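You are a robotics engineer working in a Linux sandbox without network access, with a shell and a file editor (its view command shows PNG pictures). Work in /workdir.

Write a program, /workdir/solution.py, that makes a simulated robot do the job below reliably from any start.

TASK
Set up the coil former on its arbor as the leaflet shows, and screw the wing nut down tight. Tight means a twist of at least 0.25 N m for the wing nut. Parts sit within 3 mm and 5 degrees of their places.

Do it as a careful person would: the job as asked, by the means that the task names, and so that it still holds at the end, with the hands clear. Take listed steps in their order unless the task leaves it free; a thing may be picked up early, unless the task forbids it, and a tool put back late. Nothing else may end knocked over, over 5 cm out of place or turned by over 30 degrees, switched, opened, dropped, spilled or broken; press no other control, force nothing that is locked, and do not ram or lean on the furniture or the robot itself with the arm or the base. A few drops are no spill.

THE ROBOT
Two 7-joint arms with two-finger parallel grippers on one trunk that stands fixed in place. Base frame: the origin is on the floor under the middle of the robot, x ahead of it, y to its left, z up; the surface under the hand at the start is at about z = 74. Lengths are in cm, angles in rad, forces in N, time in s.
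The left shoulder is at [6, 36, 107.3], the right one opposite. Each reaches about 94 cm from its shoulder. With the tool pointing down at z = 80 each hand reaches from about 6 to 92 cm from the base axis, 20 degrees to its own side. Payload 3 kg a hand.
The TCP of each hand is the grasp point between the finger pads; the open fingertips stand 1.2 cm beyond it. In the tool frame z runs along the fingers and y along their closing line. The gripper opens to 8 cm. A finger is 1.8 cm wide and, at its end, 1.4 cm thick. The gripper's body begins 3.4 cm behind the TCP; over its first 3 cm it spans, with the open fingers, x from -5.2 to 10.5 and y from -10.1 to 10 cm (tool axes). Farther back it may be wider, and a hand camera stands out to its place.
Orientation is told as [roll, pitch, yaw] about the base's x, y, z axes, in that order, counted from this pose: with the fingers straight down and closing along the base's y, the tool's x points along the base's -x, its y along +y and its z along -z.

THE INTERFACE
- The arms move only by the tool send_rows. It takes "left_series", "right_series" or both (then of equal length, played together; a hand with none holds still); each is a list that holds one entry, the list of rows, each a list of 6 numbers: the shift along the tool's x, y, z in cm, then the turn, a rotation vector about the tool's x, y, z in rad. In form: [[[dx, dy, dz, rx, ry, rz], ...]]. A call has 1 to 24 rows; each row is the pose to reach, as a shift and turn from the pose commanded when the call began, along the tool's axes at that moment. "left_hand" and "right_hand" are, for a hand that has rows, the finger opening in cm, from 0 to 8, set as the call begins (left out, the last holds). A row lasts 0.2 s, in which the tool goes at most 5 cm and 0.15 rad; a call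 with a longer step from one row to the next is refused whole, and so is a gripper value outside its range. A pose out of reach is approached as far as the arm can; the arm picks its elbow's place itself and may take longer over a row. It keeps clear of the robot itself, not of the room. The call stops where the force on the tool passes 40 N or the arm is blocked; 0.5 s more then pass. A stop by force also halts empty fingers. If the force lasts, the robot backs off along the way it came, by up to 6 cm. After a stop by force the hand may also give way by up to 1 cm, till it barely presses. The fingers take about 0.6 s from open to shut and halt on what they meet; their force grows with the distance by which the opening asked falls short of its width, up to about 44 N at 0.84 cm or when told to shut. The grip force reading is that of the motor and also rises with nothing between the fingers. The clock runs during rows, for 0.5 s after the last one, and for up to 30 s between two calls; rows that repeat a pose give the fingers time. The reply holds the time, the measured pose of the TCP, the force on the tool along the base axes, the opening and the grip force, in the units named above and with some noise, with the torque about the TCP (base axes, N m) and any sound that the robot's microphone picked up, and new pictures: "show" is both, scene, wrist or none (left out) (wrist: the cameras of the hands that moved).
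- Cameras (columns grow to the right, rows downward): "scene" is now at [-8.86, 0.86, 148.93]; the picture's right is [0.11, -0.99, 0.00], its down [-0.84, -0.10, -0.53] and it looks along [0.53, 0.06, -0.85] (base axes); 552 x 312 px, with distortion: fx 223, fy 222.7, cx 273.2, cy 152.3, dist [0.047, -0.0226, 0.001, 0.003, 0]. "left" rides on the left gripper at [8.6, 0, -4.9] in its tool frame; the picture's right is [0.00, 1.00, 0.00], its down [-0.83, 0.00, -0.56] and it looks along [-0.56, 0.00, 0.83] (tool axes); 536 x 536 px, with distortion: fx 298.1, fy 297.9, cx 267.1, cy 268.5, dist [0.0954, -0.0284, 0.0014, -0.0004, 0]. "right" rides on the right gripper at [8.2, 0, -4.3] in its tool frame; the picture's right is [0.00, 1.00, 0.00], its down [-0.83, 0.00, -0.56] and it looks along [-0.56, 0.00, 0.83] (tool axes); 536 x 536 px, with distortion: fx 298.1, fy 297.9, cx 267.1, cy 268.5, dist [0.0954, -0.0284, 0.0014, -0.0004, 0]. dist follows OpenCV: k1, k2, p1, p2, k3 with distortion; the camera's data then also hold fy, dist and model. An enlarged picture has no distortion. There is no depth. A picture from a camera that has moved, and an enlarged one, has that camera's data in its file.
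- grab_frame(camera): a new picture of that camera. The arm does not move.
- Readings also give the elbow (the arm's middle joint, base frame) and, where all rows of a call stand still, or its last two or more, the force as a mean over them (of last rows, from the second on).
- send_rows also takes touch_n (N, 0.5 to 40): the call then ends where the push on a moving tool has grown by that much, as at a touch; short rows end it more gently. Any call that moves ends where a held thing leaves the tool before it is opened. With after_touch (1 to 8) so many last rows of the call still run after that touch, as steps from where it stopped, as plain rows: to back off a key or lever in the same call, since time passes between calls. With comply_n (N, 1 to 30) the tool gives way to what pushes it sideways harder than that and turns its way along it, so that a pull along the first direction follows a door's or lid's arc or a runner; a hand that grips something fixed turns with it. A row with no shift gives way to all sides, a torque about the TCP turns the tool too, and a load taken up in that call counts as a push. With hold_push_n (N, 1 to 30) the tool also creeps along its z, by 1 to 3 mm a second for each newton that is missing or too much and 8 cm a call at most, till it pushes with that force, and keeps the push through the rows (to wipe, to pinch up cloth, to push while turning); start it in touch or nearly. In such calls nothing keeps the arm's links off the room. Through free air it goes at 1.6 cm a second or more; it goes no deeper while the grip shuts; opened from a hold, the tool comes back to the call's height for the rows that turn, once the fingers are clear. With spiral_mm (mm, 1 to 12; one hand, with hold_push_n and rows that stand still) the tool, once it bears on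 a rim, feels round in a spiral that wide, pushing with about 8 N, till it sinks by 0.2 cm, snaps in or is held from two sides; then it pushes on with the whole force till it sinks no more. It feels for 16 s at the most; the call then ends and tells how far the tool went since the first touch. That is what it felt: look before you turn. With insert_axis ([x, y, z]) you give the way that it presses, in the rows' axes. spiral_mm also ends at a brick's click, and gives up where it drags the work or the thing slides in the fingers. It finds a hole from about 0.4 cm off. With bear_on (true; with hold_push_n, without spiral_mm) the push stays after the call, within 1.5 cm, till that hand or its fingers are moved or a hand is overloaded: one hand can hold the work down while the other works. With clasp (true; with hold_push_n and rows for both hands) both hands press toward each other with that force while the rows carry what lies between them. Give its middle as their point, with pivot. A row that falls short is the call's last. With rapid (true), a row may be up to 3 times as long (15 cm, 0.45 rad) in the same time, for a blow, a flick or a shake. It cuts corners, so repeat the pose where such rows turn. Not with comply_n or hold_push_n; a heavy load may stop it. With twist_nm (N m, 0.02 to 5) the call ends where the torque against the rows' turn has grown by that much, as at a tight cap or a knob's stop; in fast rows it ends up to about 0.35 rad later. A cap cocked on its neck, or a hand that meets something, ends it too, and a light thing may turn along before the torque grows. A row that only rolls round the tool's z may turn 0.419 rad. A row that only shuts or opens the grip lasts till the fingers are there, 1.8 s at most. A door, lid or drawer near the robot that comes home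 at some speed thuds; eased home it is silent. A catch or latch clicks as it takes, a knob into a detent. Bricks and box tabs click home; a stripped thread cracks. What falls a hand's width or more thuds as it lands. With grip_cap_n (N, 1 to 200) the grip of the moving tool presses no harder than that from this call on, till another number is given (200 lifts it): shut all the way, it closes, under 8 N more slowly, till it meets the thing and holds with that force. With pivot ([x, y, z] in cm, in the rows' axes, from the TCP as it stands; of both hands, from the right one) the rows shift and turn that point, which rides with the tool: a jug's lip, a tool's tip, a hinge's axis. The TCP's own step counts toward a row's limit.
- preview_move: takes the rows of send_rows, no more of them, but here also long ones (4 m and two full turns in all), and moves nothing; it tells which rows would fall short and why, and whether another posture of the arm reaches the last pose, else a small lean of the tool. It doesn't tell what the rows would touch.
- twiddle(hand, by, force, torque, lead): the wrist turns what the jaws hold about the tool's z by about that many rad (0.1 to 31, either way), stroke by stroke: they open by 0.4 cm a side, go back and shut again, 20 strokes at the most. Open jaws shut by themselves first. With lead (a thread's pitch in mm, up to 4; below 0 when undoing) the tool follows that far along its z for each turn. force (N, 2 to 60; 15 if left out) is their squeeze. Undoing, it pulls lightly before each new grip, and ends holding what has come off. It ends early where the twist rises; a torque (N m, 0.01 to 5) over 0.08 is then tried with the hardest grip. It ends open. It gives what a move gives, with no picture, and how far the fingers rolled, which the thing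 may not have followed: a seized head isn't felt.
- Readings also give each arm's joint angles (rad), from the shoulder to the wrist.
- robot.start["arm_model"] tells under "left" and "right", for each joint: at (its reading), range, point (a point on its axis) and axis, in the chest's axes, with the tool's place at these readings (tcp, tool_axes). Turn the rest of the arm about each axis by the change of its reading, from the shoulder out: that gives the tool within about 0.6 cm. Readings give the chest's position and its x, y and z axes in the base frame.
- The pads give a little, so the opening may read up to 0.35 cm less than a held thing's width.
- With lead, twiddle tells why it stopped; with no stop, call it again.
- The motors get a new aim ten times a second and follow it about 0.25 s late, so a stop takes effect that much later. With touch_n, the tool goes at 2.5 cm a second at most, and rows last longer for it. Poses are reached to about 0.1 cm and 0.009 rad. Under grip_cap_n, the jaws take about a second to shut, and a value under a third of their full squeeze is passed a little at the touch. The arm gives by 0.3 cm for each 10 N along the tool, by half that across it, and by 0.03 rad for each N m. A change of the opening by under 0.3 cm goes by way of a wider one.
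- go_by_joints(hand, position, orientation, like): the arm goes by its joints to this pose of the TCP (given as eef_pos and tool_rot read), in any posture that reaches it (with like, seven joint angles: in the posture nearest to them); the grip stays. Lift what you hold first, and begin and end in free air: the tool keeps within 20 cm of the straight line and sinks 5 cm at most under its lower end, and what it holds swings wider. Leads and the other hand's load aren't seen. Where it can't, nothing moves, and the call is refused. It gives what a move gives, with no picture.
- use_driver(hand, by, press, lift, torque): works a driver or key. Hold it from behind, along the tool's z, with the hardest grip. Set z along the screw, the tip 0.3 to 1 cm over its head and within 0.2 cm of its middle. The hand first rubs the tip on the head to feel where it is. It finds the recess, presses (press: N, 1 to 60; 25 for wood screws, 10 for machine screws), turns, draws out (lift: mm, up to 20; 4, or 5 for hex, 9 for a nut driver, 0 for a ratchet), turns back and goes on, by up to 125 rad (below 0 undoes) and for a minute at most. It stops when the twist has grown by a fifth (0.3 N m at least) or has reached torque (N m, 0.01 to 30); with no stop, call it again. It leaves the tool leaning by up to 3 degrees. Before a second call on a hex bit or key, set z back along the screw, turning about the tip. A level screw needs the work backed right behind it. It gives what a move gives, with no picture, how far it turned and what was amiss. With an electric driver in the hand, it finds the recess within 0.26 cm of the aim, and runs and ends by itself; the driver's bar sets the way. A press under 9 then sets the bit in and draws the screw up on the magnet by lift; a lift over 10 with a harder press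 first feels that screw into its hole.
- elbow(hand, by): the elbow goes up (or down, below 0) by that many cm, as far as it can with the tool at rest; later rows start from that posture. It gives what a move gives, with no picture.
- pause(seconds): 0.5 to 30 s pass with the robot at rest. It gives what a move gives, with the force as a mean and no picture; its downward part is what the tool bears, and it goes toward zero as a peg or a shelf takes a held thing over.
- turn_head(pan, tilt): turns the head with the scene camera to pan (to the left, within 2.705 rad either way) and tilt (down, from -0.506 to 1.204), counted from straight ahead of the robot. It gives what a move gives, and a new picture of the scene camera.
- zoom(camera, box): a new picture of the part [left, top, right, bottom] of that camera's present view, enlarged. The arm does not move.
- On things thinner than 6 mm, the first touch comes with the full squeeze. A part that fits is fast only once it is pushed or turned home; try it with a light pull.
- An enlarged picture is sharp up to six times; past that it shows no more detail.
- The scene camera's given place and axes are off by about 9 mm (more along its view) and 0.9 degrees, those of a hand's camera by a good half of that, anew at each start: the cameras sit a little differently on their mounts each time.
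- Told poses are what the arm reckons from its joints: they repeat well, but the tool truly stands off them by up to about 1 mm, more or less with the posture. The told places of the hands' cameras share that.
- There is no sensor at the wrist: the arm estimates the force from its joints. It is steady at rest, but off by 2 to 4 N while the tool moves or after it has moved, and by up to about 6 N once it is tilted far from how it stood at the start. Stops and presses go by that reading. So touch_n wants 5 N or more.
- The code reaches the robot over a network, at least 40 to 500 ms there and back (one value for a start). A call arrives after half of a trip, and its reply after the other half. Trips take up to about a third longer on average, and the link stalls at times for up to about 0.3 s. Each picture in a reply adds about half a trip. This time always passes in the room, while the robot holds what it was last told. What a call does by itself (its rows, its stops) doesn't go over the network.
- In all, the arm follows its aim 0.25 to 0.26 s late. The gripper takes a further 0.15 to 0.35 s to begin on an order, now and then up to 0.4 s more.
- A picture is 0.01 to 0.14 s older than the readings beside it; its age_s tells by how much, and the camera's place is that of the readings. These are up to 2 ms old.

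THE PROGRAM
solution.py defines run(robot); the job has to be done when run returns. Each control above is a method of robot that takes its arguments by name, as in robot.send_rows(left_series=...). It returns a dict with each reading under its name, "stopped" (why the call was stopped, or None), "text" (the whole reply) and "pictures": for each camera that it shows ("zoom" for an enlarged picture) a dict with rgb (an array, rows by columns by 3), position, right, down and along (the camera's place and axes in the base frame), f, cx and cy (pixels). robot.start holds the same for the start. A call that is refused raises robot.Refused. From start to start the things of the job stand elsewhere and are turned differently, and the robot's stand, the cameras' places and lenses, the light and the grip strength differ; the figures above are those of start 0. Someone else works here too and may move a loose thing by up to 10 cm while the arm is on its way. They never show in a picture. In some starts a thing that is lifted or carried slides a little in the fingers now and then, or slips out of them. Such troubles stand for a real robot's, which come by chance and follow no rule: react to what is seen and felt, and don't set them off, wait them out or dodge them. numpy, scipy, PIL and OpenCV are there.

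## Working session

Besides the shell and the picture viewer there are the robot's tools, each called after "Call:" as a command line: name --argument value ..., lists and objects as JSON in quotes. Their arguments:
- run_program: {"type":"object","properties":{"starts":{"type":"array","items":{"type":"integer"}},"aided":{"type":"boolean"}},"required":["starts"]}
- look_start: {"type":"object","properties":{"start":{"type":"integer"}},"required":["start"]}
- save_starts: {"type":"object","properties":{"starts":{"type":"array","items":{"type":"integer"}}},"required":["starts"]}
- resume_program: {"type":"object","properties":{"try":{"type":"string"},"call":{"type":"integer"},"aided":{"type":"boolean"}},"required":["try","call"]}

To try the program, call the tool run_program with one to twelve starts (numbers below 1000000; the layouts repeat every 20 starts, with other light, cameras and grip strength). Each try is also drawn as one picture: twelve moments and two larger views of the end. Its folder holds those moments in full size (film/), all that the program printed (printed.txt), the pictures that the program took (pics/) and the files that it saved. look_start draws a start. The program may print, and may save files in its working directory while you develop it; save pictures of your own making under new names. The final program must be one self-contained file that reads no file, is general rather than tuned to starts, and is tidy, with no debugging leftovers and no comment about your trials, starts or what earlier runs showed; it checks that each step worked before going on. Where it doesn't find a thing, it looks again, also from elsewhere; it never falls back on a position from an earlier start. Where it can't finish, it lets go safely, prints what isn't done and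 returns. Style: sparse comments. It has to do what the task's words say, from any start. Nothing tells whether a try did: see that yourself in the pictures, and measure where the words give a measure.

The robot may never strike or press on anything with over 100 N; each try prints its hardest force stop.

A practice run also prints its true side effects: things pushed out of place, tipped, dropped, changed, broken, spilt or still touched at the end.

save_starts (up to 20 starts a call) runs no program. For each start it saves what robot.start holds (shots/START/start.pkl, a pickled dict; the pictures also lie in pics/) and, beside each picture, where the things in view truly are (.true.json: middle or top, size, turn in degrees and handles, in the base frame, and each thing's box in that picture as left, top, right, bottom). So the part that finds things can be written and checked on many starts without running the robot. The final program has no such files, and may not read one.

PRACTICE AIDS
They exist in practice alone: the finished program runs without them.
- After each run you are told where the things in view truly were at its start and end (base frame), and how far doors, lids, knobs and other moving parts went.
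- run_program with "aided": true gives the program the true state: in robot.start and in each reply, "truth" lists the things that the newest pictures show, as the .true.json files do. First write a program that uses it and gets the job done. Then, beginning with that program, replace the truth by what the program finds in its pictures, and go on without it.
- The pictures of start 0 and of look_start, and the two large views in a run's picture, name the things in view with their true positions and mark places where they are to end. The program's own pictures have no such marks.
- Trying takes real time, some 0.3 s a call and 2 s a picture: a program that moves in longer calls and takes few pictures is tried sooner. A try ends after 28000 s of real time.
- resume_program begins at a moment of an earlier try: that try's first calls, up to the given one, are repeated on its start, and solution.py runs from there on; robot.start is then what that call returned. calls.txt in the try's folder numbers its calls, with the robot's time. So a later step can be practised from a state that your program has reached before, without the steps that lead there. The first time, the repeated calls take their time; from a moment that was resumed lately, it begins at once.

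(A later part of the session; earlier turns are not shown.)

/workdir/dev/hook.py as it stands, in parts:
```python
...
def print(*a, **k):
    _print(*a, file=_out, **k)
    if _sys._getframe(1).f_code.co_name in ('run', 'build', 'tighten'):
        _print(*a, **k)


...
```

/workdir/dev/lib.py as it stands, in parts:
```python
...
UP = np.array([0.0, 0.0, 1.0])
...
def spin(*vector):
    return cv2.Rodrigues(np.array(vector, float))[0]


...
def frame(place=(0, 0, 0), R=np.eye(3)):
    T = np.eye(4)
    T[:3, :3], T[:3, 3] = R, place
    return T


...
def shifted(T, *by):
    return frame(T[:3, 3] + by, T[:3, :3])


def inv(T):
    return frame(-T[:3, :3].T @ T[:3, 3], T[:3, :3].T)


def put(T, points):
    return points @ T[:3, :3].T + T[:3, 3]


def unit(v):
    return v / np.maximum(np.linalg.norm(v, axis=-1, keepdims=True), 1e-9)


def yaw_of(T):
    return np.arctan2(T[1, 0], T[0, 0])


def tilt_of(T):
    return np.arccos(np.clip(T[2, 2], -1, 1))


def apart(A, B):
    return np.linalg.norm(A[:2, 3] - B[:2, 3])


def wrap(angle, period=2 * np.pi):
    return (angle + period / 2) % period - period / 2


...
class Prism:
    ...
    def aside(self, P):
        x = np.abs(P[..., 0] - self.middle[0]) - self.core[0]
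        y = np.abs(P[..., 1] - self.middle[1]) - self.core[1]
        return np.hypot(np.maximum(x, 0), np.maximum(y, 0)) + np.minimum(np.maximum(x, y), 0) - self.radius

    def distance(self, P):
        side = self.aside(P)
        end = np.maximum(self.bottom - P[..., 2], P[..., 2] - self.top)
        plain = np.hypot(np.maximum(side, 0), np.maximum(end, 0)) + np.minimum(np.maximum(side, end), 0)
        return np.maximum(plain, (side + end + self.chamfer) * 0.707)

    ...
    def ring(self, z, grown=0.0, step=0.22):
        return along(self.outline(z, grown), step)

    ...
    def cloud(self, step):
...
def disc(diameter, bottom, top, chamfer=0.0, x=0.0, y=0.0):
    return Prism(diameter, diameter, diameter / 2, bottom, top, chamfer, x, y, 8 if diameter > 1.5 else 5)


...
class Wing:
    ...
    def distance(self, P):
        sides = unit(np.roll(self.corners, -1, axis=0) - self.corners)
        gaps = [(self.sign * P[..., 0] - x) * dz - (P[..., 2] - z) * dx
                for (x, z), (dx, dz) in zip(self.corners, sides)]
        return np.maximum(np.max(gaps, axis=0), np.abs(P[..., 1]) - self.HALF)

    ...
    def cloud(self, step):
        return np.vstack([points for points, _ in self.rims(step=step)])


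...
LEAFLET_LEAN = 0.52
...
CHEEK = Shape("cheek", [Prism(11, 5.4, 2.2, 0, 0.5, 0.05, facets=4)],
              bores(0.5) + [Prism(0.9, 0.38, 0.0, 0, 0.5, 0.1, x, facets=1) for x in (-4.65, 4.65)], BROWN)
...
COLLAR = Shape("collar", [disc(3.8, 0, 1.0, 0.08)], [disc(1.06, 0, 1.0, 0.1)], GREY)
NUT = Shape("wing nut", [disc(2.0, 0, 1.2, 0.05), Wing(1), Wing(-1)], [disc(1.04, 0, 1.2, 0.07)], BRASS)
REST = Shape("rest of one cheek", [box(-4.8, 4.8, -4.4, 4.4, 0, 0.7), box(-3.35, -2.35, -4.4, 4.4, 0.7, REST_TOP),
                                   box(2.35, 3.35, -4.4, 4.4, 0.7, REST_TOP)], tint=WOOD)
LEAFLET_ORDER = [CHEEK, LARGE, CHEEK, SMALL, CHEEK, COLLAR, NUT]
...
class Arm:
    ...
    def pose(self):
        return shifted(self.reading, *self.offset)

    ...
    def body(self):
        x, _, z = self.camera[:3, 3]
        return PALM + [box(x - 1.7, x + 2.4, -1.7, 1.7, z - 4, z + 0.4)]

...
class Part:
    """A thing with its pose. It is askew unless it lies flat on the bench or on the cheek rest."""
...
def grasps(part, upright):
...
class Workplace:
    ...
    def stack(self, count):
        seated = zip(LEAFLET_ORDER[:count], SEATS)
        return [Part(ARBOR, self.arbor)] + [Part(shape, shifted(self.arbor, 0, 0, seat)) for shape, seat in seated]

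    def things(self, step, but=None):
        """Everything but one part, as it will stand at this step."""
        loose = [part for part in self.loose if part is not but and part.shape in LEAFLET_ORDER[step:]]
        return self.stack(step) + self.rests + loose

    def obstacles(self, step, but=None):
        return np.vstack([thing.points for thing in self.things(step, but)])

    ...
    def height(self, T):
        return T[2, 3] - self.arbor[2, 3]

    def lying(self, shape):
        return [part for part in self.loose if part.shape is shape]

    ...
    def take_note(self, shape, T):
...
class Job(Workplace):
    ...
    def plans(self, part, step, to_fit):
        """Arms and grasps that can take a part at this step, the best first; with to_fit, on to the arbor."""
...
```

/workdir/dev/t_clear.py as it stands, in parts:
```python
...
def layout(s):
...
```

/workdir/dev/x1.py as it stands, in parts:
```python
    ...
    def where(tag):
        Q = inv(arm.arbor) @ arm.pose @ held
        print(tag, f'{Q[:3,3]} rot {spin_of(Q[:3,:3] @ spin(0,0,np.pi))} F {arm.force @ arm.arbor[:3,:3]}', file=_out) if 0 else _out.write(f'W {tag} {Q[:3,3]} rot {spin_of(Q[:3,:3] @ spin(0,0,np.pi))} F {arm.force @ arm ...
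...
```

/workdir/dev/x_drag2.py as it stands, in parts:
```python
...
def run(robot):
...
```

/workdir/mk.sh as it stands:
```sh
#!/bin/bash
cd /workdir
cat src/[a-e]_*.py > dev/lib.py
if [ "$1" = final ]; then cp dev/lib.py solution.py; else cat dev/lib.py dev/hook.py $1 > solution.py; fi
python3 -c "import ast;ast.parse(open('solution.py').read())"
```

Call:
resume_program --try "022_start24" --call 131 --aided true

```text
start 24: the program ran to its end; ended at 303 s after 84 calls; force stops 1, the hardest at 40 N; side effects: none; picture: runs/025_start24/film.png
truly, at the start (base frame, cm): former cheek middle [28.1, 26.5, 75.9], turned -108.0 degrees; large former block middle [38.0, -6.2, 74.8], turned -156.0 degrees; former cheek middle [36.5, 24.0, 75.9], turned -106.0 degrees; small former block middle [29.9, 3.5, 74.8], turned -16.0 degrees; former cheek middle [45.0, 21.6, 75.9], turned -104.0 degrees; clamp collar middle [32.4, 10.7, 74.5], turned -151.0 degrees; wing nut middle [26.6, -19.7, 75.2], turned 64.0 degrees; coil former leaflet middle [68.7, 1.5, 87.3], turned -91.0 degrees; clutch spindle middle [46.0, 57.3, 79.6], turned -90.0 degrees; gear cover middle [46.0, 59.0, 79.8], turned -90.0 degrees; stripped gear middle [46.0, 59.7, 78.6], turned -90.0 degrees; scrap tray middle [48.5, 43.0, 75.2], turned -90.0 degrees; gearbox leaflet middle [68.4, 59.0, 87.3], turned -90.0 degrees; cheek rest middle [36.5, 24.0, 74.8], turned -106.0 degrees
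truly, at the end (base frame, cm): former cheek middle [28.1, 26.5, 75.9], turned -108.0 degrees; large former block middle [46.0, 4.0, 79.5], turned -89.0 degrees; former cheek middle [38.9, 10.0, 74.2], turned -130.0 degrees; small former block middle [28.6, -0.8, 74.8], turned -21.0 degrees; former cheek middle [46.0, 4.0, 78.4], turned -89.0 degrees; clamp collar middle [32.4, 10.7, 74.5], turned -151.0 degrees; wing nut middle [26.6, -19.7, 75.2], turned 64.0 degrees; gear cover middle [46.0, 59.0, 79.8], turned -90.0 degrees; clutch spindle middle [46.0, 57.3, 79.6], turned -90.0 degrees; stripped gear middle [46.0, 59.7, 78.6], turned -90.0 degrees; scrap tray middle [48.5, 43.0, 75.2], turned -90.0 degrees; new gear middle [47.0, 73.5, 77.0], turned -90.0 degrees; gearbox leaflet middle [68.4, 59.0, 87.3], turned -90.0 degrees
[29.9  3.5]
small former axis pitch 0 touch True dz 0.02 [-0.2, 1.0, 1.0]
   dragged stopped in row 4 (right hand): the force on the tool passed its limit at 40 N (the readings are from after the stop); the commanded pose is now the measured one [-3.42  1.05 -0.01] [-0.4, 0.6, 1.0]
   moved [ 0.6 -0.1  0. ] of [ 4.81 -1.38] turned 0.0 0
small former axis pitch 0 touch True dz 0.02 [0.8, 0.7, 0.9]
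   dragged None [ 0.05 -0.04  0.02] [2.0, 2.3, 4.9]
   moved [-0.8 -2.5  0. ] of [-1.38 -4.81] turned 1.0 0
small former axis pitch 0 touch True dz 0.01 [0.7, -0.1, 0.9]
   dragged None [-0.02  0.01 -0.39] [-0.3, 0.4, -0.1]
   moved [0.4 0.8 0. ] of [1.38 4.81] turned 0.0 0
small former axis pitch 0.45 touch True dz 0.01 [0.2, -0.3, 2.0]
   dragged None [0.04 0.02 0.05] [0.1, 0.4, 5.3]
   moved [-0.7 -2.4  0. ] of [-1.38 -4.81] turned 1.0 0
small former axis pitch 0.45 touch True dz 0.02 [0.4, 0.4, 0.9]
   dragged None [-0.06 -0.02 -0.57] [-1.2, -0.5, 0.5]
   moved [0.3 0.9 0. ] of [1.38 4.81] turned 0.0 0
small former axis pitch -0.4 touch True dz 0.01 [0.3, 1.0, 2.0]
   dragged None [-0.02 -0.06 -0.27] [1.2, 1.3, 0.7]
   moved [-0.3 -1.   0. ] of [-1.38 -4.81] turned 1.0 0
small former axis pitch 0.8 touch True dz 0.01 [-0.2, 0.1, 3.8]
   dragged None [ 0.03 -0.05 -0.11] [-2.4, -0.6, 3.5]
   moved [ 1.  -0.1  0. ] of [ 4.87 -1.12] turned -2.0 0
small former axis pitch 0.45 touch True dz 0.03 [-0.5, 0.2, 2.8]
   dragged None [-0.04  0.02 -0.08] [-0.2, -1.2, 2.8]
   moved [-1.8  0.1  0. ] of [-4.87  1.12] turned -6.0 0
[0.309, -0.333, 0.543, 2.25, 0.485, 1.525, 0.693]
eft_wrist_force: [0.8, 0.2, 0.0]
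left_ft_torque: [-0.06, 0.3, -0.09]
left_grip_width: 7.99
left_gripper_force: 0.1
left_joint angles: [0.19, -0.878, -0.508, 2.606, -0.391, 1.365, -0.066]
left_elbow: [-12.61, 43.71, 132.99]
right_eef_pos: [34.95, -50.03, 112.02]
right_tool_rot: [0.002, 0.0, 0.002]
right_wrist_force: [1.2, 0.7, 0.8]
right_ft_torque: [-0.28, -0.23, 0.2]
right_grip_width: 0.0
right_gripper_force: 0.1
right_joint angles: [-0.463, -0.757, 0.009, 2.621, 0.007, 1.279, -0.461]
right_elbow: [-8.1, -28.91, 135.91]
chest position: [-0.0, -0.0, 107.3]
chest axes: [[1.0, -0.0002, 0.0], [0.0002, 1.0, 0.0], [0.0, 0.0, 1.0]]
head pan, tilt: [0.047, 0.986]
stops so far: 1, the hardest at 40 N
```

```bash
cd /workdir && which gcc cc g++ clang tcc; python3 -c "import numba" 2>&1; cat dev/t_clear.py | head -40; free -g | head -2; grep -h "EXAMINE.*True" runs/0{16,17,18,19,20,21,22}*/trace.txt | awk '{$1="";print}' | sed 's/sup \[[^]]*\]//; s/err.*//' | sed 's/f[0-9]*_examine_//; s/True//' | sort | awk '!s[$0]++' | cut -c1-70 | paste - - | head -50
```

```text
Traceback (most recent call last):
  File "<string>", line 1, in <module>
    import numba
ModuleNotFoundError: No module named 'numba'
import sys,glob,pickle,time; sys.path.insert(0,'dev')
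from lib import *
np.set_printoptions(precision=2,suppress=True,linewidth=200)
N={'former cheek':CHEEK,'large former block':LARGE,'small former block':SMALL,'clamp collar':COLLAR,'wing nut':NUT}
AR=pickle.load(open('dev/arbors.pkl','rb'))
class R: pass
def layout(s):
    e=pickle.load(open(glob.glob(f'runs/00[78]_start{s}/log.pkl')[0],'rb'))
    tr={}
    for x in e:
        for t in x['truth'] or []: tr[(t['name'],tuple(t['centre']))]=t
    T=AR[s][0][0]; p=(T[:3,3]+AR[s][1][0][:3,3])/2
    A=level(round((p[0]-1)/5)*5+1,round((p[1]+1)/5)*5-1,74,-np.pi/2) if s!=18 else level(63.1,-2,74,np.radians(-135))
    lf=[t for t in tr.values() if t['name']=='coil former leaflet'][0]
    F=level(*lf['centre'][:2],74,np.radians(lf['yaw']))@level(0,-9.65,0,0)
    parts=[(N[t['name']],level(*t['centre'][:2],t['foot_top_z'][0],np.radians(t['yaw']))) for t in tr.values() if t['name'] in N]
    rest=[level(*t['centre'][:2],74,np.radians(t['yaw'])) for t in tr.values() if t['name']=='cheek rest'][0]
    return A,F,parts,rest
def corners(solids):
    return np.vstack([s.ring(z,step=30 if s.radius==0 else 2)[0] if s.radius else np.array([[s.middle[0]+a*s.core[0],s.middle[1]+b*s.core[1],z] for a in(-1,1) for b in(-1,1)]) for s in solids for z in(s.bottom,s.top)])
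def clear(arm,T,opening,pts,F):
    P=put(inv(T),pts)
    body=arm.body(); fing=fingers(opening)
    a=min(s.distance(P).min() for s in body); b=min(s.distance(P).min() for s in fing)
    C=put(inv(F)@T,corners(body+fing))
    c=((-C[:,1])*np.cos(LEAFLET_LEAN)+C[:,2]*np.sin(LEAFLET_LEAN)).min()
    d=put(T,corners(body))[:,2].min()-74
    return min(a,b,c,d),np.array([a,b,c,d])
if __name__=='__main__':
  for s in range(20):
    r=R(); r.start=pickle.load(open(f'shots/{s}/start.pkl','rb')); arms=[Arm(r,'left'),Arm(r,'right')]
    A,F,parts,rest=layout(s)
    for sh,P in parts:
        if sh is CHEEK: continue
        k=LEAFLET_ORDER.index(sh); line=''
        for stack in (0,k):
            pts=np.vstack([put(A,ARBOR.cloud),put(rest,REST.cloud)]+[put(Q,o.cloud) for o,Q in parts if Q is not P and (stack==0 or o is CHEEK or LEAFLET_ORDER.index(o)>k)]+[put(shifted(A,0,0,SEATS[j]),LEAFLET_ORDER[j].cloud) for j in range(stack)])
            pts=pts[np.linalg.norm(pts[:,:2]-P[:2,3],axis=1)<20]
            if len(pts)==0: pts=np.zeros((1,3))
            res={}
               total        used        free      shared  buff/cache   available
Mem:               3           0           3           0           0           3
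 cheek   [ 3.1 -14.92 0.05] yaw 0.83 tilt 0.01 	 cheek   [-11.07 -4.31 1.77] yaw 0.08 tilt 0.00 
 cheek   [-12.07 0.11 1.45] yaw -0.20 tilt 0.25 	 cheek   [-12.27 0.9 1.04] yaw -0.01 tilt 0.17 
 cheek   [-12.78 -2.9 1.76] yaw 0.12 tilt 0.00 	 cheek   [-13.54 0.06 1.8 ] yaw 0.05 tilt 0.01 
 cheek   [-13.63 2.77 1.72] yaw -0.35 tilt 0.00 	 cheek   [-24. 2.32 2.24] yaw 0.38 tilt 3.14 
 cheek   [-6.02 -7.14 0.09] yaw 2.44 tilt 0.01 	 cheek   [-6.06 -7.16 0.05] yaw 2.45 tilt 0.01 
 cheek   [-6.67 -4.86 0.81] yaw 2.43 tilt 0.26 	 cheek   [-6.83 -7.2 0.56] yaw 2.84 tilt 0.01 
 cheek   [-7.74 -8.68 1.38] yaw 0.04 tilt 0.23 	 cheek   [-9.35 4.76 0.53] yaw -1.54 tilt 0.14 
 cheek   [-9.71 -1.42 0.57] yaw -1.39 tilt 3.14 	 cheek   [-9.88 -7.76 0.53] yaw -0.14 tilt 0.08 
 collar   [ 14.92 -12.09 0.03] yaw 0.71 tilt 0.00 	 collar   [ 6.27 -7.6 0.07] yaw 1.45 tilt 0.00 
 collar   [ 7.14 -6.1 0.07] yaw 0.28 tilt 0.01 	 collar   [-1.49 7.54 0.07] yaw -3.05 tilt 0.00 
 collar   [12.04 -5.96 0.05] yaw -3.05 tilt 0.00 	 collar   [9.25 5.28 0.06] yaw -0.47 tilt 0.00 
 large   [ 0.65 -12.48 0.04] yaw 1.39 tilt 0.00 	 large   [ 15. -15.02 0.05] yaw 0.16 tilt 0.00 
 large   [ 3.04 -11.96 0.05] yaw -0.01 tilt 0.01 	 large   [ 9.93 -4.46 1.49] yaw -0.96 tilt 0.86 
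 large   [-0.57 -6.21 1.25] yaw 0.11 tilt 0.28 	 large   [11.42 0.58 0.05] yaw 0.13 tilt 0.00 
 large   [11.88 3.21 1.69] yaw 2.82 tilt 3.14 	 large   [13.41 4.21 0.12] yaw 0.36 tilt 0.00 
 large   [2.19 8.93 1.66] yaw 2.33 tilt 3.14 	 large   [6.28 4.69 0.66] yaw 2.55 tilt 0.31 
 large   [8.1 0.61 2.72] yaw 0.20 tilt 0.65 	 small   [ -0.09 -12.02 0.09] yaw -2.94 tilt 0.00 
 small   [ 1.89 -6.86 0.11] yaw 2.88 tilt 0.01 	 small   [ 3.01 -12.12 0.12] yaw 2.88 tilt 0.01 
 small   [ 7.97 -13.14 0.07] yaw -0.05 tilt 0.01 	 small   [-0.4 -9.26 0.09] yaw -2.94 tilt 0.00 
 small   [-3.32 7.94 0.08] yaw 0.01 tilt 0.00 	 small   [-3.48 7.91 0.09] yaw 0.02 tilt 0.01 
 small   [-3.59 7.96 0.06] yaw -0.00 tilt 0.00 	 small   [-3.64 8.05 0.09] yaw 0.01 tilt 0.00 
 small   [-3.75 8.17 0.09] yaw 0.01 tilt 0.00 	 small   [2.12 8.19 0.07] yaw 3.14 tilt 0.01 
 small   [2.15 8.16 0.11] yaw 3.12 tilt 0.00 	 small   [2.26 8.05 0.12] yaw 0.01 tilt 0.00 
 small   [2.29 7.94 0.06] yaw -3.13 tilt 0.01 	 small   [2.43 7.87 0.06] yaw 3.14 tilt 0.01 
 wing   [ 3.8 -0.77 8.91] yaw -2.00 tilt 0.00 	 wing   [ 9. -8.93 0.09] yaw 1.14 tilt 0.01 
 wing   [-11.98 -6.05 0.09] yaw -1.74 tilt 0.01 	 wing   [-11.99 -6.05 0.1 ] yaw -1.74 tilt 0.01 
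 wing   [1.19 8.22 0.1 ] yaw 2.25 tilt 0.01 	 wing   [12.07 -6.06 0.09] yaw 2.36 tilt 0.01 
 wing   [12.1 -5.95 0.08] yaw 1.20 tilt 0.02 	 wing   [12.14 -6.08 0.06] yaw 2.25 tilt 0.01 
 wing   [12.56 -3.42 0.08] yaw 1.19 tilt 0.01 	 wing   [4.04 9.82 8.73] yaw -0.37 tilt 1.17 
 wing   [9.85 0.15 0.03] yaw 2.37 tilt 0.01 	which: no gcc in (/usr/local/sbin:/usr/local/bin:/usr/sbin:/usr/bin:/sbin:/bin)
which: no cc in (/usr/local/sbin:/usr/local/bin:/usr/sbin:/usr/bin:/sbin:/bin)
which: no g++ in (/usr/local/sbin:/usr/local/bin:/usr/sbin:/usr/bin:/sbin:/bin)
which: no clang in (/usr/local/sbin:/usr/local/bin:/usr/sbin:/usr/bin:/sbin:/bin)
which: no tcc in (/usr/local/sbin:/usr/local/bin:/usr/sbin:/usr/bin:/sbin:/bin)
```

```bash
cd /workdir && cat > dev/sim.py <<'EOF'
"""Rough rigid-body drop and push simulator for offline planner tests."""
import sys, pickle, time; sys.path.insert(0, 'dev')
from lib import *
import lib
from scipy.ndimage import map_coordinates
CELL = 0.14
_pts = {}


def surface(shape):
    if shape not in _pts:
        if shape is NUT:
            P = [shape.body.ring(z, step=0.3)[0] for z in (0, 0.6, 1.2)] + [w.cloud(0.3) for w in shape.solids[1:]]
            P += [disc(1.3, 0, 0).ring(z, step=0.3)[0] for z in (0, 1.2)]
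        else:
            P = [shape.body.ring(z, step=0.45)[0][::1 + (shape is COLLAR)] for z in np.linspace(0, shape.height, 2 + (shape.height > 0.6))]
            G = np.array([[x, y, z] for x in np.arange(-12, 13) * 0.45 for y in np.arange(-6, 7) * 0.45 for z in (0, shape.height)])
            G = G[(shape.body.aside(G) < -0.2) & np.all([h.aside(G) > 0.15 for h in shape.holes], axis=0)]
            P += [G] + [h.ring(z, 0.04, step=1)[0][::3] for h in shape.holes[:3] for z in (0, shape.height)]
        P = np.vstack(P)
        com = shape.middle + (0.25 * UP if shape is NUT else 0)
        l, w, h = (4.0, 1.7, 1.8) if shape is NUT else (shape.length * 0.93, shape.width * 0.93, shape.height)
        _pts[shape] = (P - com).astype(np.float32), com, np.array([w * w + h * h, l * l + h * h, l * l + w * w]) / 12
    return _pts[shape]


class Scene:
    def __init__(self, things, arbor, foot):
        self.low = arbor[:3, 3] - (30, 32, 0.5)
        self.D = np.full((int(52 / CELL), int(70 / CELL), int(13 / CELL)), 1.0, np.float32)
        self.floor, self.foot = arbor[2, 3], foot
        for t in things:
            for s in t.shape.solids:
                c = put(t.pose, s.cloud(0.6))
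                a = np.clip(((c.min(0) - 0.7 - self.low) / CELL).astype(int), 0, self.D.shape)
                b = np.clip(((c.max(0) + 0.7 - self.low) / CELL).astype(int) + 1, 0, self.D.shape)
                G = np.stack(np.meshgrid(*[np.arange(i, j) for i, j in zip(a, b)], indexing='ij'), -1) * CELL + self.low
                sl = tuple(slice(i, j) for i, j in zip(a, b))
                if G.size:
                    self.D[sl] = np.minimum(self.D[sl], s.distance(put(inv(t.pose), G)))
        self.n = foot[:3, :3] @ np.array([0, -np.cos(LEAFLET_LEAN), np.sin(LEAFLET_LEAN)])
        self.top = np.array(self.D.shape) - 1

    def rough(self, P):
        I = np.clip(((P - self.low) / CELL + 0.5).astype(np.int32), 0, self.top)
        return np.minimum(np.minimum(self.D[I[..., 0], I[..., 1], I[..., 2]], P[..., 2] - self.floor), (P - self.foot[:3, 3]) @ self.n)

    def fine(self, P):
        d = map_coordinates(self.D, ((P - self.low) / CELL).reshape(-1, 3).T, order=1, mode='nearest').reshape(P.shape[:-1])
        return np.minimum(np.minimum(d, P[..., 2] - self.floor), (P - self.foot[:3, 3]) @ self.n)


def cross(a, b):
    return np.stack([a[..., 1] * b[..., 2] - a[..., 2] * b[..., 1], a[..., 2] * b[..., 0] - a[..., 0] * b[..., 2], a[..., 0] * b[..., 1] - a[..., 1] * b[..., 0]], -1)


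E = np.vstack([np.zeros(3), 0.04 * np.eye(3), -0.04 * np.eye(3)])


def simulate(scene, shape, poses, v=None, seconds=0.9, hands=None, dt=0.0015, mu=0.5, K=8):
    """hands(t) -> (N,4,4) tool poses and (N,) openings"""
    P, com, inertia = surface(shape)
    poses = np.array(poses)
    N = len(poses)
    R, x = poses[:, :3, :3].copy(), poses[:, :3, 3] + poses[:, :3, :3] @ com
    v = np.zeros((N, 3)) if v is None else np.array(v, float)
    w = np.zeros((N, 3))
    rows = np.arange(N)[:, None]
    jam = np.zeros(N)
    rng = np.random.default_rng(0)

    def finger(Q, H, op):
        L = np.einsum('n...i,nij->n...j', Q - H[:, :3, 3].reshape((N,) + (1,) * (Q.ndim - 2) + (3,)), H[:, :3, :3])
        o = op.reshape((N,) + (1,) * (Q.ndim - 2)) / 2
        y = np.where(o > 0, np.abs(np.abs(L[..., 1]) - o - 0.7) - 0.7, np.abs(L[..., 1]) - 1.4)
        q = np.stack([np.abs(L[..., 0]) - 0.9, y, L[..., 2] - 1.2], -1)
        return np.linalg.norm(np.maximum(q, 0), axis=-1) + np.minimum(q.max(-1), 0)

    for k in range(int(seconds / dt)):
        v[:, 2] -= 981 * dt
        dx, dq = v * dt, w * dt
        R1 = Rotation.from_rotvec(dq).as_matrix() @ R
        r = P @ R1.transpose(0, 2, 1)
        Q = r + (x + dx)[:, None]
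        d = scene.rough(Q)
        if hands:
            H, op = hands(k * dt)
            H0 = hands(max(0, k - 1) * dt)[0]
            d = np.minimum(d, finger(Q, H, op) - 0.05)
        idx = np.argpartition(d + 0.07 * rng.random(d.shape[1]), K, axis=1)[:, :K]
        r, Q = r[rows, idx], Q[rows, idx]
        f = scene.fine(Q[:, :, None] + E)
        carry = np.zeros((N, K, 3))
        if hands:
            g = finger(Q[:, :, None] + E, H, op)
            mine = g[..., 0] < f[..., 0]
            f = np.where(mine[..., None], g, f)
            carry = mine[..., None] * (H[:, :3, 3] - H0[:, :3, 3])[:, None]
            jam = np.maximum(jam, -g[..., 0].min(1))
        n = unit(f[..., 1:4] - f[..., 4:])
        Ii = (R1 / inertia) @ R1.transpose(0, 2, 1)
        cx, cq = np.zeros((N, 3)), np.zeros((N, 3))
        rn = cross(r, n)
        Irn = np.einsum('nij,nkj->nki', Ii, rn)
        wn = 1 + (rn * Irn).sum(-1)
        for j in range(K):
            depth = np.maximum(-(f[:, j, 0] + (cx * n[:, j]).sum(1) + (cq * rn[:, j]).sum(1)), 0)
            if not depth.any():
                continue
            closing = -((dx * n[:, j]).sum(1) + (dq * rn[:, j]).sum(1) - (carry[:, j] * n[:, j]).sum(1))
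            lam = np.minimum(depth, np.maximum(closing, 0) + 0.003) / wn[:, j]
            cx += lam[:, None] * n[:, j]
            cq += lam[:, None] * Irn[:, j]
            s = dx + cx + cross(dq + cq, r[:, j]) - carry[:, j]
            s -= (s * n[:, j]).sum(1)[:, None] * n[:, j]
            size = np.linalg.norm(s, axis=1)
            t = s / np.maximum(size, 1e-9)[:, None]
            rt = cross(r[:, j], t)
            Irt = np.einsum('nij,nj->ni', Ii, rt)
            lt = np.minimum(size / (1 + (rt * Irt).sum(1)), mu * lam)
            cx -= lt[:, None] * t
            cq -= lt[:, None] * Irt
        v, w = (dx + cx) / dt * 0.9995, (dq + cq) / dt * 0.998
        x, R = x + dx + cx, Rotation.from_rotvec(cq).as_matrix() @ R1
    return [frame(x[i] - R[i] @ com, R[i]) for i in range(N)], np.linalg.norm(v, axis=1), jam


class R_: pass


def job_at(s, step):
    """The job at layout s with `step` parts built and the next one in the hand."""
    from t_clear import layout
    r = R_(); r.start = pickle.load(open(f'shots/{s}/start.pkl', 'rb'))
    job = Job(r); A, F, parts, rest = layout(s)
    job.arbor, job.foot = A, F
    job.loose = sorted([Part(a, b) for a, b in parts], key=lambda p: apart(p.pose, A))
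    job.rests = [Part(REST, shifted(p.pose, 0, 0, -1.7)) for p in job.loose if p.shape is CHEEK]
    job.on_stage = lambda P: np.float32((P[..., 0] > A[0, 3] - 29) & (P[..., 1] > A[1, 3] - 31) & (job.foot[:3, 1] @ (P - job.foot[:3, 3]).reshape(-1, 3).T < 0).reshape(P.shape[:-1]))
    job.built = step
    taken = []
    for shape in LEAFLET_ORDER[:step + 1]:
        taken.append(job.lying(shape)[0]); job.loose.remove(taken[-1])
    return job, taken[-1]


if __name__ == '__main__':
    rng = np.random.default_rng(int(sys.argv[1]))
    out = []
    for s in map(int, sys.argv[2:]):
        for step in range(7):
            t0 = time.time()
            job, part = job_at(s, step)
            scene = Scene(job.things(step), job.arbor, job.foot)
            way = unit((part.pose[:3, 3] - job.arbor[:3, 3]) * (1, 1, 0))
            poses, vs = [], []
            for k in range(16):
                far = rng.uniform(0, 11) if k % 2 else 0.0
                p = job.arbor[:3, 3] + far * way + np.r_[rng.normal(0, 0.5, 2), rng.uniform(11.8, 12.6)]
                yaw = yaw_of(job.arbor) + wrap(yaw_of(part.pose) - yaw_of(job.arbor), np.pi) * far / max(12, apart(part.pose, job.arbor))
                if part.shape is NUT: yaw = rng.uniform(0, 3)
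                poses.append(frame(p, spin(0, 0, yaw) @ spin(rng.normal(0, 0.05), rng.normal(0, 0.15), 0)))
                vs.append(-way * rng.uniform(0, 15) * (far > 0))
            ends, speed, _ = simulate(scene, part.shape, poses, vs)
            out += [(s, step, T) for T in ends]
            if s == 0:
                print(s, step, f'{time.time() - t0:.1f}s', ' '.join(f'({x:.0f},{y:.0f},{z:.1f} t{tilt_of(T):.1f}{"!" * (u > 3)})' for T, u in zip(ends, speed.tolist()) for x, y, z in [put(inv(job.arbor) @ T, part.shape.middle)]), flush=True)
    pickle.dump(out, open(f'dev/drops{sys.argv[1]}.pkl', 'wb'))
EOF
OMP_NUM_THREADS=1 timeout 500 python3 dev/sim.py 0 0
```

```text
0 0 0.7s (-0,0,4.5 t0.0) (-4,-3,1.5 t0.3) (-4,-10,0.3 t3.1) (-3,-3,2.3 t0.9) (-1,-3,2.4 t0.9) (1,-4,1.2 t2.9!) (-0,7,1.3 t3.1) (-9,-3,1.4 t0.1) (-1,0,10.8 t1.1) (-1,-7,0.3 t3.1) (-0,-7,0.3 t3.1) (-7,-3,1.3 t0.3) (-0,-7,0.3 t3.1) (-2,-5,1.0 t2.9) (1,5,1.3 t3.1!) (-8,-4,1.2 t0.2)
0 1 0.6s (-3,-12,0.8 t0.0) (5,-6,0.8 t3.1) (-5,-11,0.8 t0.0) (8,-7,0.8 t3.1) (-0,-7,0.8 t3.1) (4,-8,0.8 t3.1) (-0,0,10.1 t0.5) (-6,6,1.5 t2.9) (6,-7,0.8 t3.1) (7,-6,0.8 t0.0) (0,-11,0.8 t0.0) (7,-5,0.8 t0.0) (3,-8,0.8 t3.1) (9,-8,0.8 t3.1) (-0,0,5.5 t0.0) (5,-5,1.4 t0.3)
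0 2 0.6s (-1,5,2.9 t2.3) (-5,5,1.2 t0.3) (-7,2,2.4 t1.0) (-8,-0,3.7 t0.7) (2,-8,0.3 t3.1) (-8,-1,3.7 t0.7) (9,-7,0.3 t3.1) (-9,6,1.0 t0.1) (-0,-6,0.8 t3.0) (3,-5,3.2 t1.9!) (0,-4,2.5 t1.1) (-4,6,2.4 t2.1!) (-0,-2,6.0 t1.2) (-5,-2,4.5 t0.9) (-1,7,1.2 t3.0) (-6,-2,4.3 t0.9)
0 3 0.5s (0,0,7.6 t0.0) (2,-10,0.8 t3.1) (-2,-8,1.4 t1.6) (-6,-10,0.8 t0.0) (0,0,10.1 t0.5) (-1,-5,1.3 t0.4) (-6,9,0.8 t0.0) (-1,-6,0.8 t0.0) (2,-9,0.8 t0.0) (1,-7,1.4 t1.6) (3,4,1.8 t2.7) (3,-8,0.8 t3.1) (0,-7,1.4 t1.6) (-0,-7,0.8 t3.1) (-1,5,1.4 t0.3) (-0,-7,1.4 t1.6)
0 4 0.6s (1,-0,10.4 t0.7) (-5,-8,0.3 t3.1) (-1,-0,10.7 t0.7) (-3,-4,2.5 t1.1) (-0,-1,9.3 t1.1) (-3,-4,1.3 t0.3) (-0,0,8.7 t0.0) (-4,-6,0.8 t0.2) (-2,-4,2.5 t1.1) (-6,-3,2.5 t1.1) (0,1,9.3 t1.1) (-2,-8,0.3 t3.1) (0,1,10.6 t1.2) (-1,-4,1.1 t0.3) (0,1,9.4 t1.2) (-0,-1,9.4 t1.2)
0 5 0.5s (3,5,1.0 t0.3) (3,5,1.0 t0.3) (0,0,9.4 t0.0) (1,8,0.5 t0.0) (-0,-0,10.4 t0.4) (-0,5,0.5 t0.0) (4,0,9.4 t3.1) (-0,5,1.0 t2.8) (-3,5,1.1 t0.3) (4,-1,9.4 t3.1) (-5,-0,9.4 t3.1) (1,7,0.5 t0.0) (4,-1,9.4 t3.1) (0,6,0.5 t0.0) (-1,5,0.5 t0.0) (1,6,0.5 t0.0)
0 6 0.5s (-6,5,1.2 t2.2) (10,-3,1.0 t1.6) (0,-0,10.5 t0.0) (3,-0,9.5 t0.0) (-10,-8,1.2 t2.2) (5,10,1.2 t2.2) (-0,-6,1.0 t1.6) (9,-2,0.6 t0.0) (-0,0,10.5 t0.0) (3,0,9.6 t0.1) (-3,7,1.2 t2.2) (8,-1,0.6 t0.0) (-0,0,10.5 t0.0) (10,-2,0.6 t0.0) (-3,-0,10.1 t2.2) (11,-7,0.6 t0.0)
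```

```bash
cd /workdir && cp -r src src_v4 && (OMP_NUM_THREADS=1 python3 dev/sim.py 1 1 2 3 4 5 6 7 8 9 > /dev/null & OMP_NUM_THREADS=1 python3 dev/sim.py 2 10 11 12 13 14 15 16 17 18 19 >/dev/null; wait) && cat > dev/t_cover.py <<'EOF'
import sys, collections; sys.path.insert(0, 'dev')
from sim import *
np.set_printoptions(precision=2, suppress=True, linewidth=200)


def cases(every=1, first=0):
    out = sum((pickle.load(open(f'dev/drops{k}.pkl', 'rb')) for k in (0, 1, 2)), [])
    jobs = {}
    for k, (s, step, T) in enumerate(out):
        if k % every != first: continue
        if (s, step) not in jobs: jobs = {(s, step): job_at(s, step)[0]}
        job = jobs[s, step]; shape = LEAFLET_ORDER[step]
        P = put(inv(T), job.obstacles(step))
        d = shape.distance(P)
        for h in shape.holes: d = np.maximum(d, -h.aside(P) + 0.0)
        if d.min() < -0.12: continue
        yield k, s, job, shape, T


def place(job, shape, T):
    n, built = len(job.loose), job.built
    job.take_note(shape, T)
    job.built = built
    return job.loose.pop() if len(job.loose) > n else None


def show(job, part):
    x, y, z = put(inv(job.arbor), part.middle)
    Q = inv(job.arbor) @ part.pose
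    return f'({x:.1f},{y:.1f},{z:.1f} yaw {wrap(yaw_of(Q), np.pi):.1f} ex {Q[2, 0]:.2f} ey {Q[2, 1]:.2f}{" down" * int(Q[2, 2] < 0)})'


if __name__ == '__main__':
    count = collections.defaultdict(collections.Counter)
    t0 = time.time()
    for k, s, job, shape, T in cases(int(sys.argv[1])):
        part = place(job, shape, T)
        if part is None: kind = 'seated'
        elif shape is NUT and apart(T, job.arbor) < 0.3 and tilt_of(T) < 0.15: kind = 'seated'
        elif any(job.plans(part, job.built, True)): kind = 'fit'
        elif any(job.plans(part, job.built, False)): kind = 'fetch'
        else: kind = 'none-high' if job.height(frame(part.middle)) > 4.5 else 'none-steep' if abs(part.pose[2, 2]) < 0.75 else 'none'
        count[shape.name][kind] += 1
    for n, c in count.items(): print(n, dict(sorted(c.items())))
    print(time.time() - t0)
EOF
OMP_NUM_THREADS=1 python3 dev/t_cover.py 3
```

```text
cheek {'fetch': 21, 'fit': 38, 'none': 109, 'none-high': 20, 'none-steep': 29, 'seated': 22}
large block {'fetch': 2, 'fit': 40, 'none': 43, 'none-steep': 3, 'seated': 3}
small block {'fetch': 32, 'fit': 12, 'none': 28, 'none-steep': 19, 'seated': 5}
collar {'fetch': 28, 'fit': 23, 'none': 17, 'seated': 3}
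wing nut {'fetch': 37, 'fit': 10, 'none': 4, 'none-high': 4, 'none-steep': 28, 'seated': 21}
435.8726558685303
```

```bash
cd /workdir && ls dev src src_v4 && ./mk.sh && diff -rq src src_v4; OMP_NUM_THREADS=1 python3 - <<'EOF'
import sys,cProfile,pstats; sys.path.insert(0,'dev')
from t_cover import *
def f():
    for k,s,job,shape,T in itertools.islice(cases(7),12):
        part=place(job,shape,T)
        if part: print(shape.name,len(list(grasps(part,True))),len(list(grasps(part,False))),any(job.plans(part,job.built,False)),len(job.obstacles(job.built)))
cProfile.run('f()','/tmp/p'); pstats.Stats('/tmp/p').sort_stats('cumtime').print_stats(14)
EOF
```

```text
dev:
arbors.pkl
base.py
drop.py
drops0.pkl
drops1.pkl
drops2.pkl
fix006.npy
hook.py
lib.py
meas.py
meas2.py
meas3.py
meas4.py
mont.py
poses006.pkl
sim.py
t_askew.py
t_cal.py
t_cal2.py
t_clear.py
t_cover.py
t_det.py
t_hunt0.py
t_map.py
t_nut.py
t_plan.py
t_plan2.py
t_shape.py
tr.py
tri.py
v0.py
x1.py
x2.py
x3.py
x_common.py
x_drag.py
x_drag2.py

src:
a_shapes.py
b_vision.py
c_arm.py
d_job.py
e_job.py

src_v4:
a_shapes.py
b_vision.py
c_arm.py
d_job.py
e_job.py
cheek 60 360 True 2959
cheek 60 360 False 2959
large block 30 150 True 2868
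large block 30 150 True 2868
small block 18 100 True 2885
small block 18 100 True 2885
small block 0 10 False 2885
collar 72 1080 False 2952
wing nut 14 288 True 2944
wing nut 14 288 True 2944
Thu Dec 24 03:34:55 2026    /tmp/p

         15169193 function calls (15169162 primitive calls) in 12.542 seconds

   Ordered by: cumulative time
   List reduced from 392 to 14 due to restriction <14>

   ncalls  tottime  percall  cumtime  percall filename:lineno(function)
      2/1    0.000    0.000   12.542   12.542 {built-in method builtins.exec}
        1    0.000    0.000   12.542   12.542 <string>:1(<module>)
        1    0.004    0.004   12.542   12.542 <stdin>:3(f)
       10    0.000    0.000   12.157    1.216 {built-in method builtins.any}
       17    0.051    0.003   12.157    0.715 /workdir/dev/lib.py:1178(plans)
     2337    0.219    0.000   11.610    0.005 /workdir/dev/lib.py:954(room)
     4674    0.036    0.000    9.304    0.002 /workdir/dev/lib.py:631(corners)
    70110    2.427    0.000    9.198    0.000 /workdir/dev/lib.py:100(outline)
    35071    0.806    0.000    1.630    0.000 /workdir/dev/lib.py:94(distance)
    35125    0.826    0.000    0.826    0.000 /workdir/dev/lib.py:89(aside)
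     6118    0.018    0.000    0.481    0.000 /workdir/dev/lib.py:882(grasps)
     6326    0.088    0.000    0.463    0.000 /workdir/dev/lib.py:853(__init__)
```

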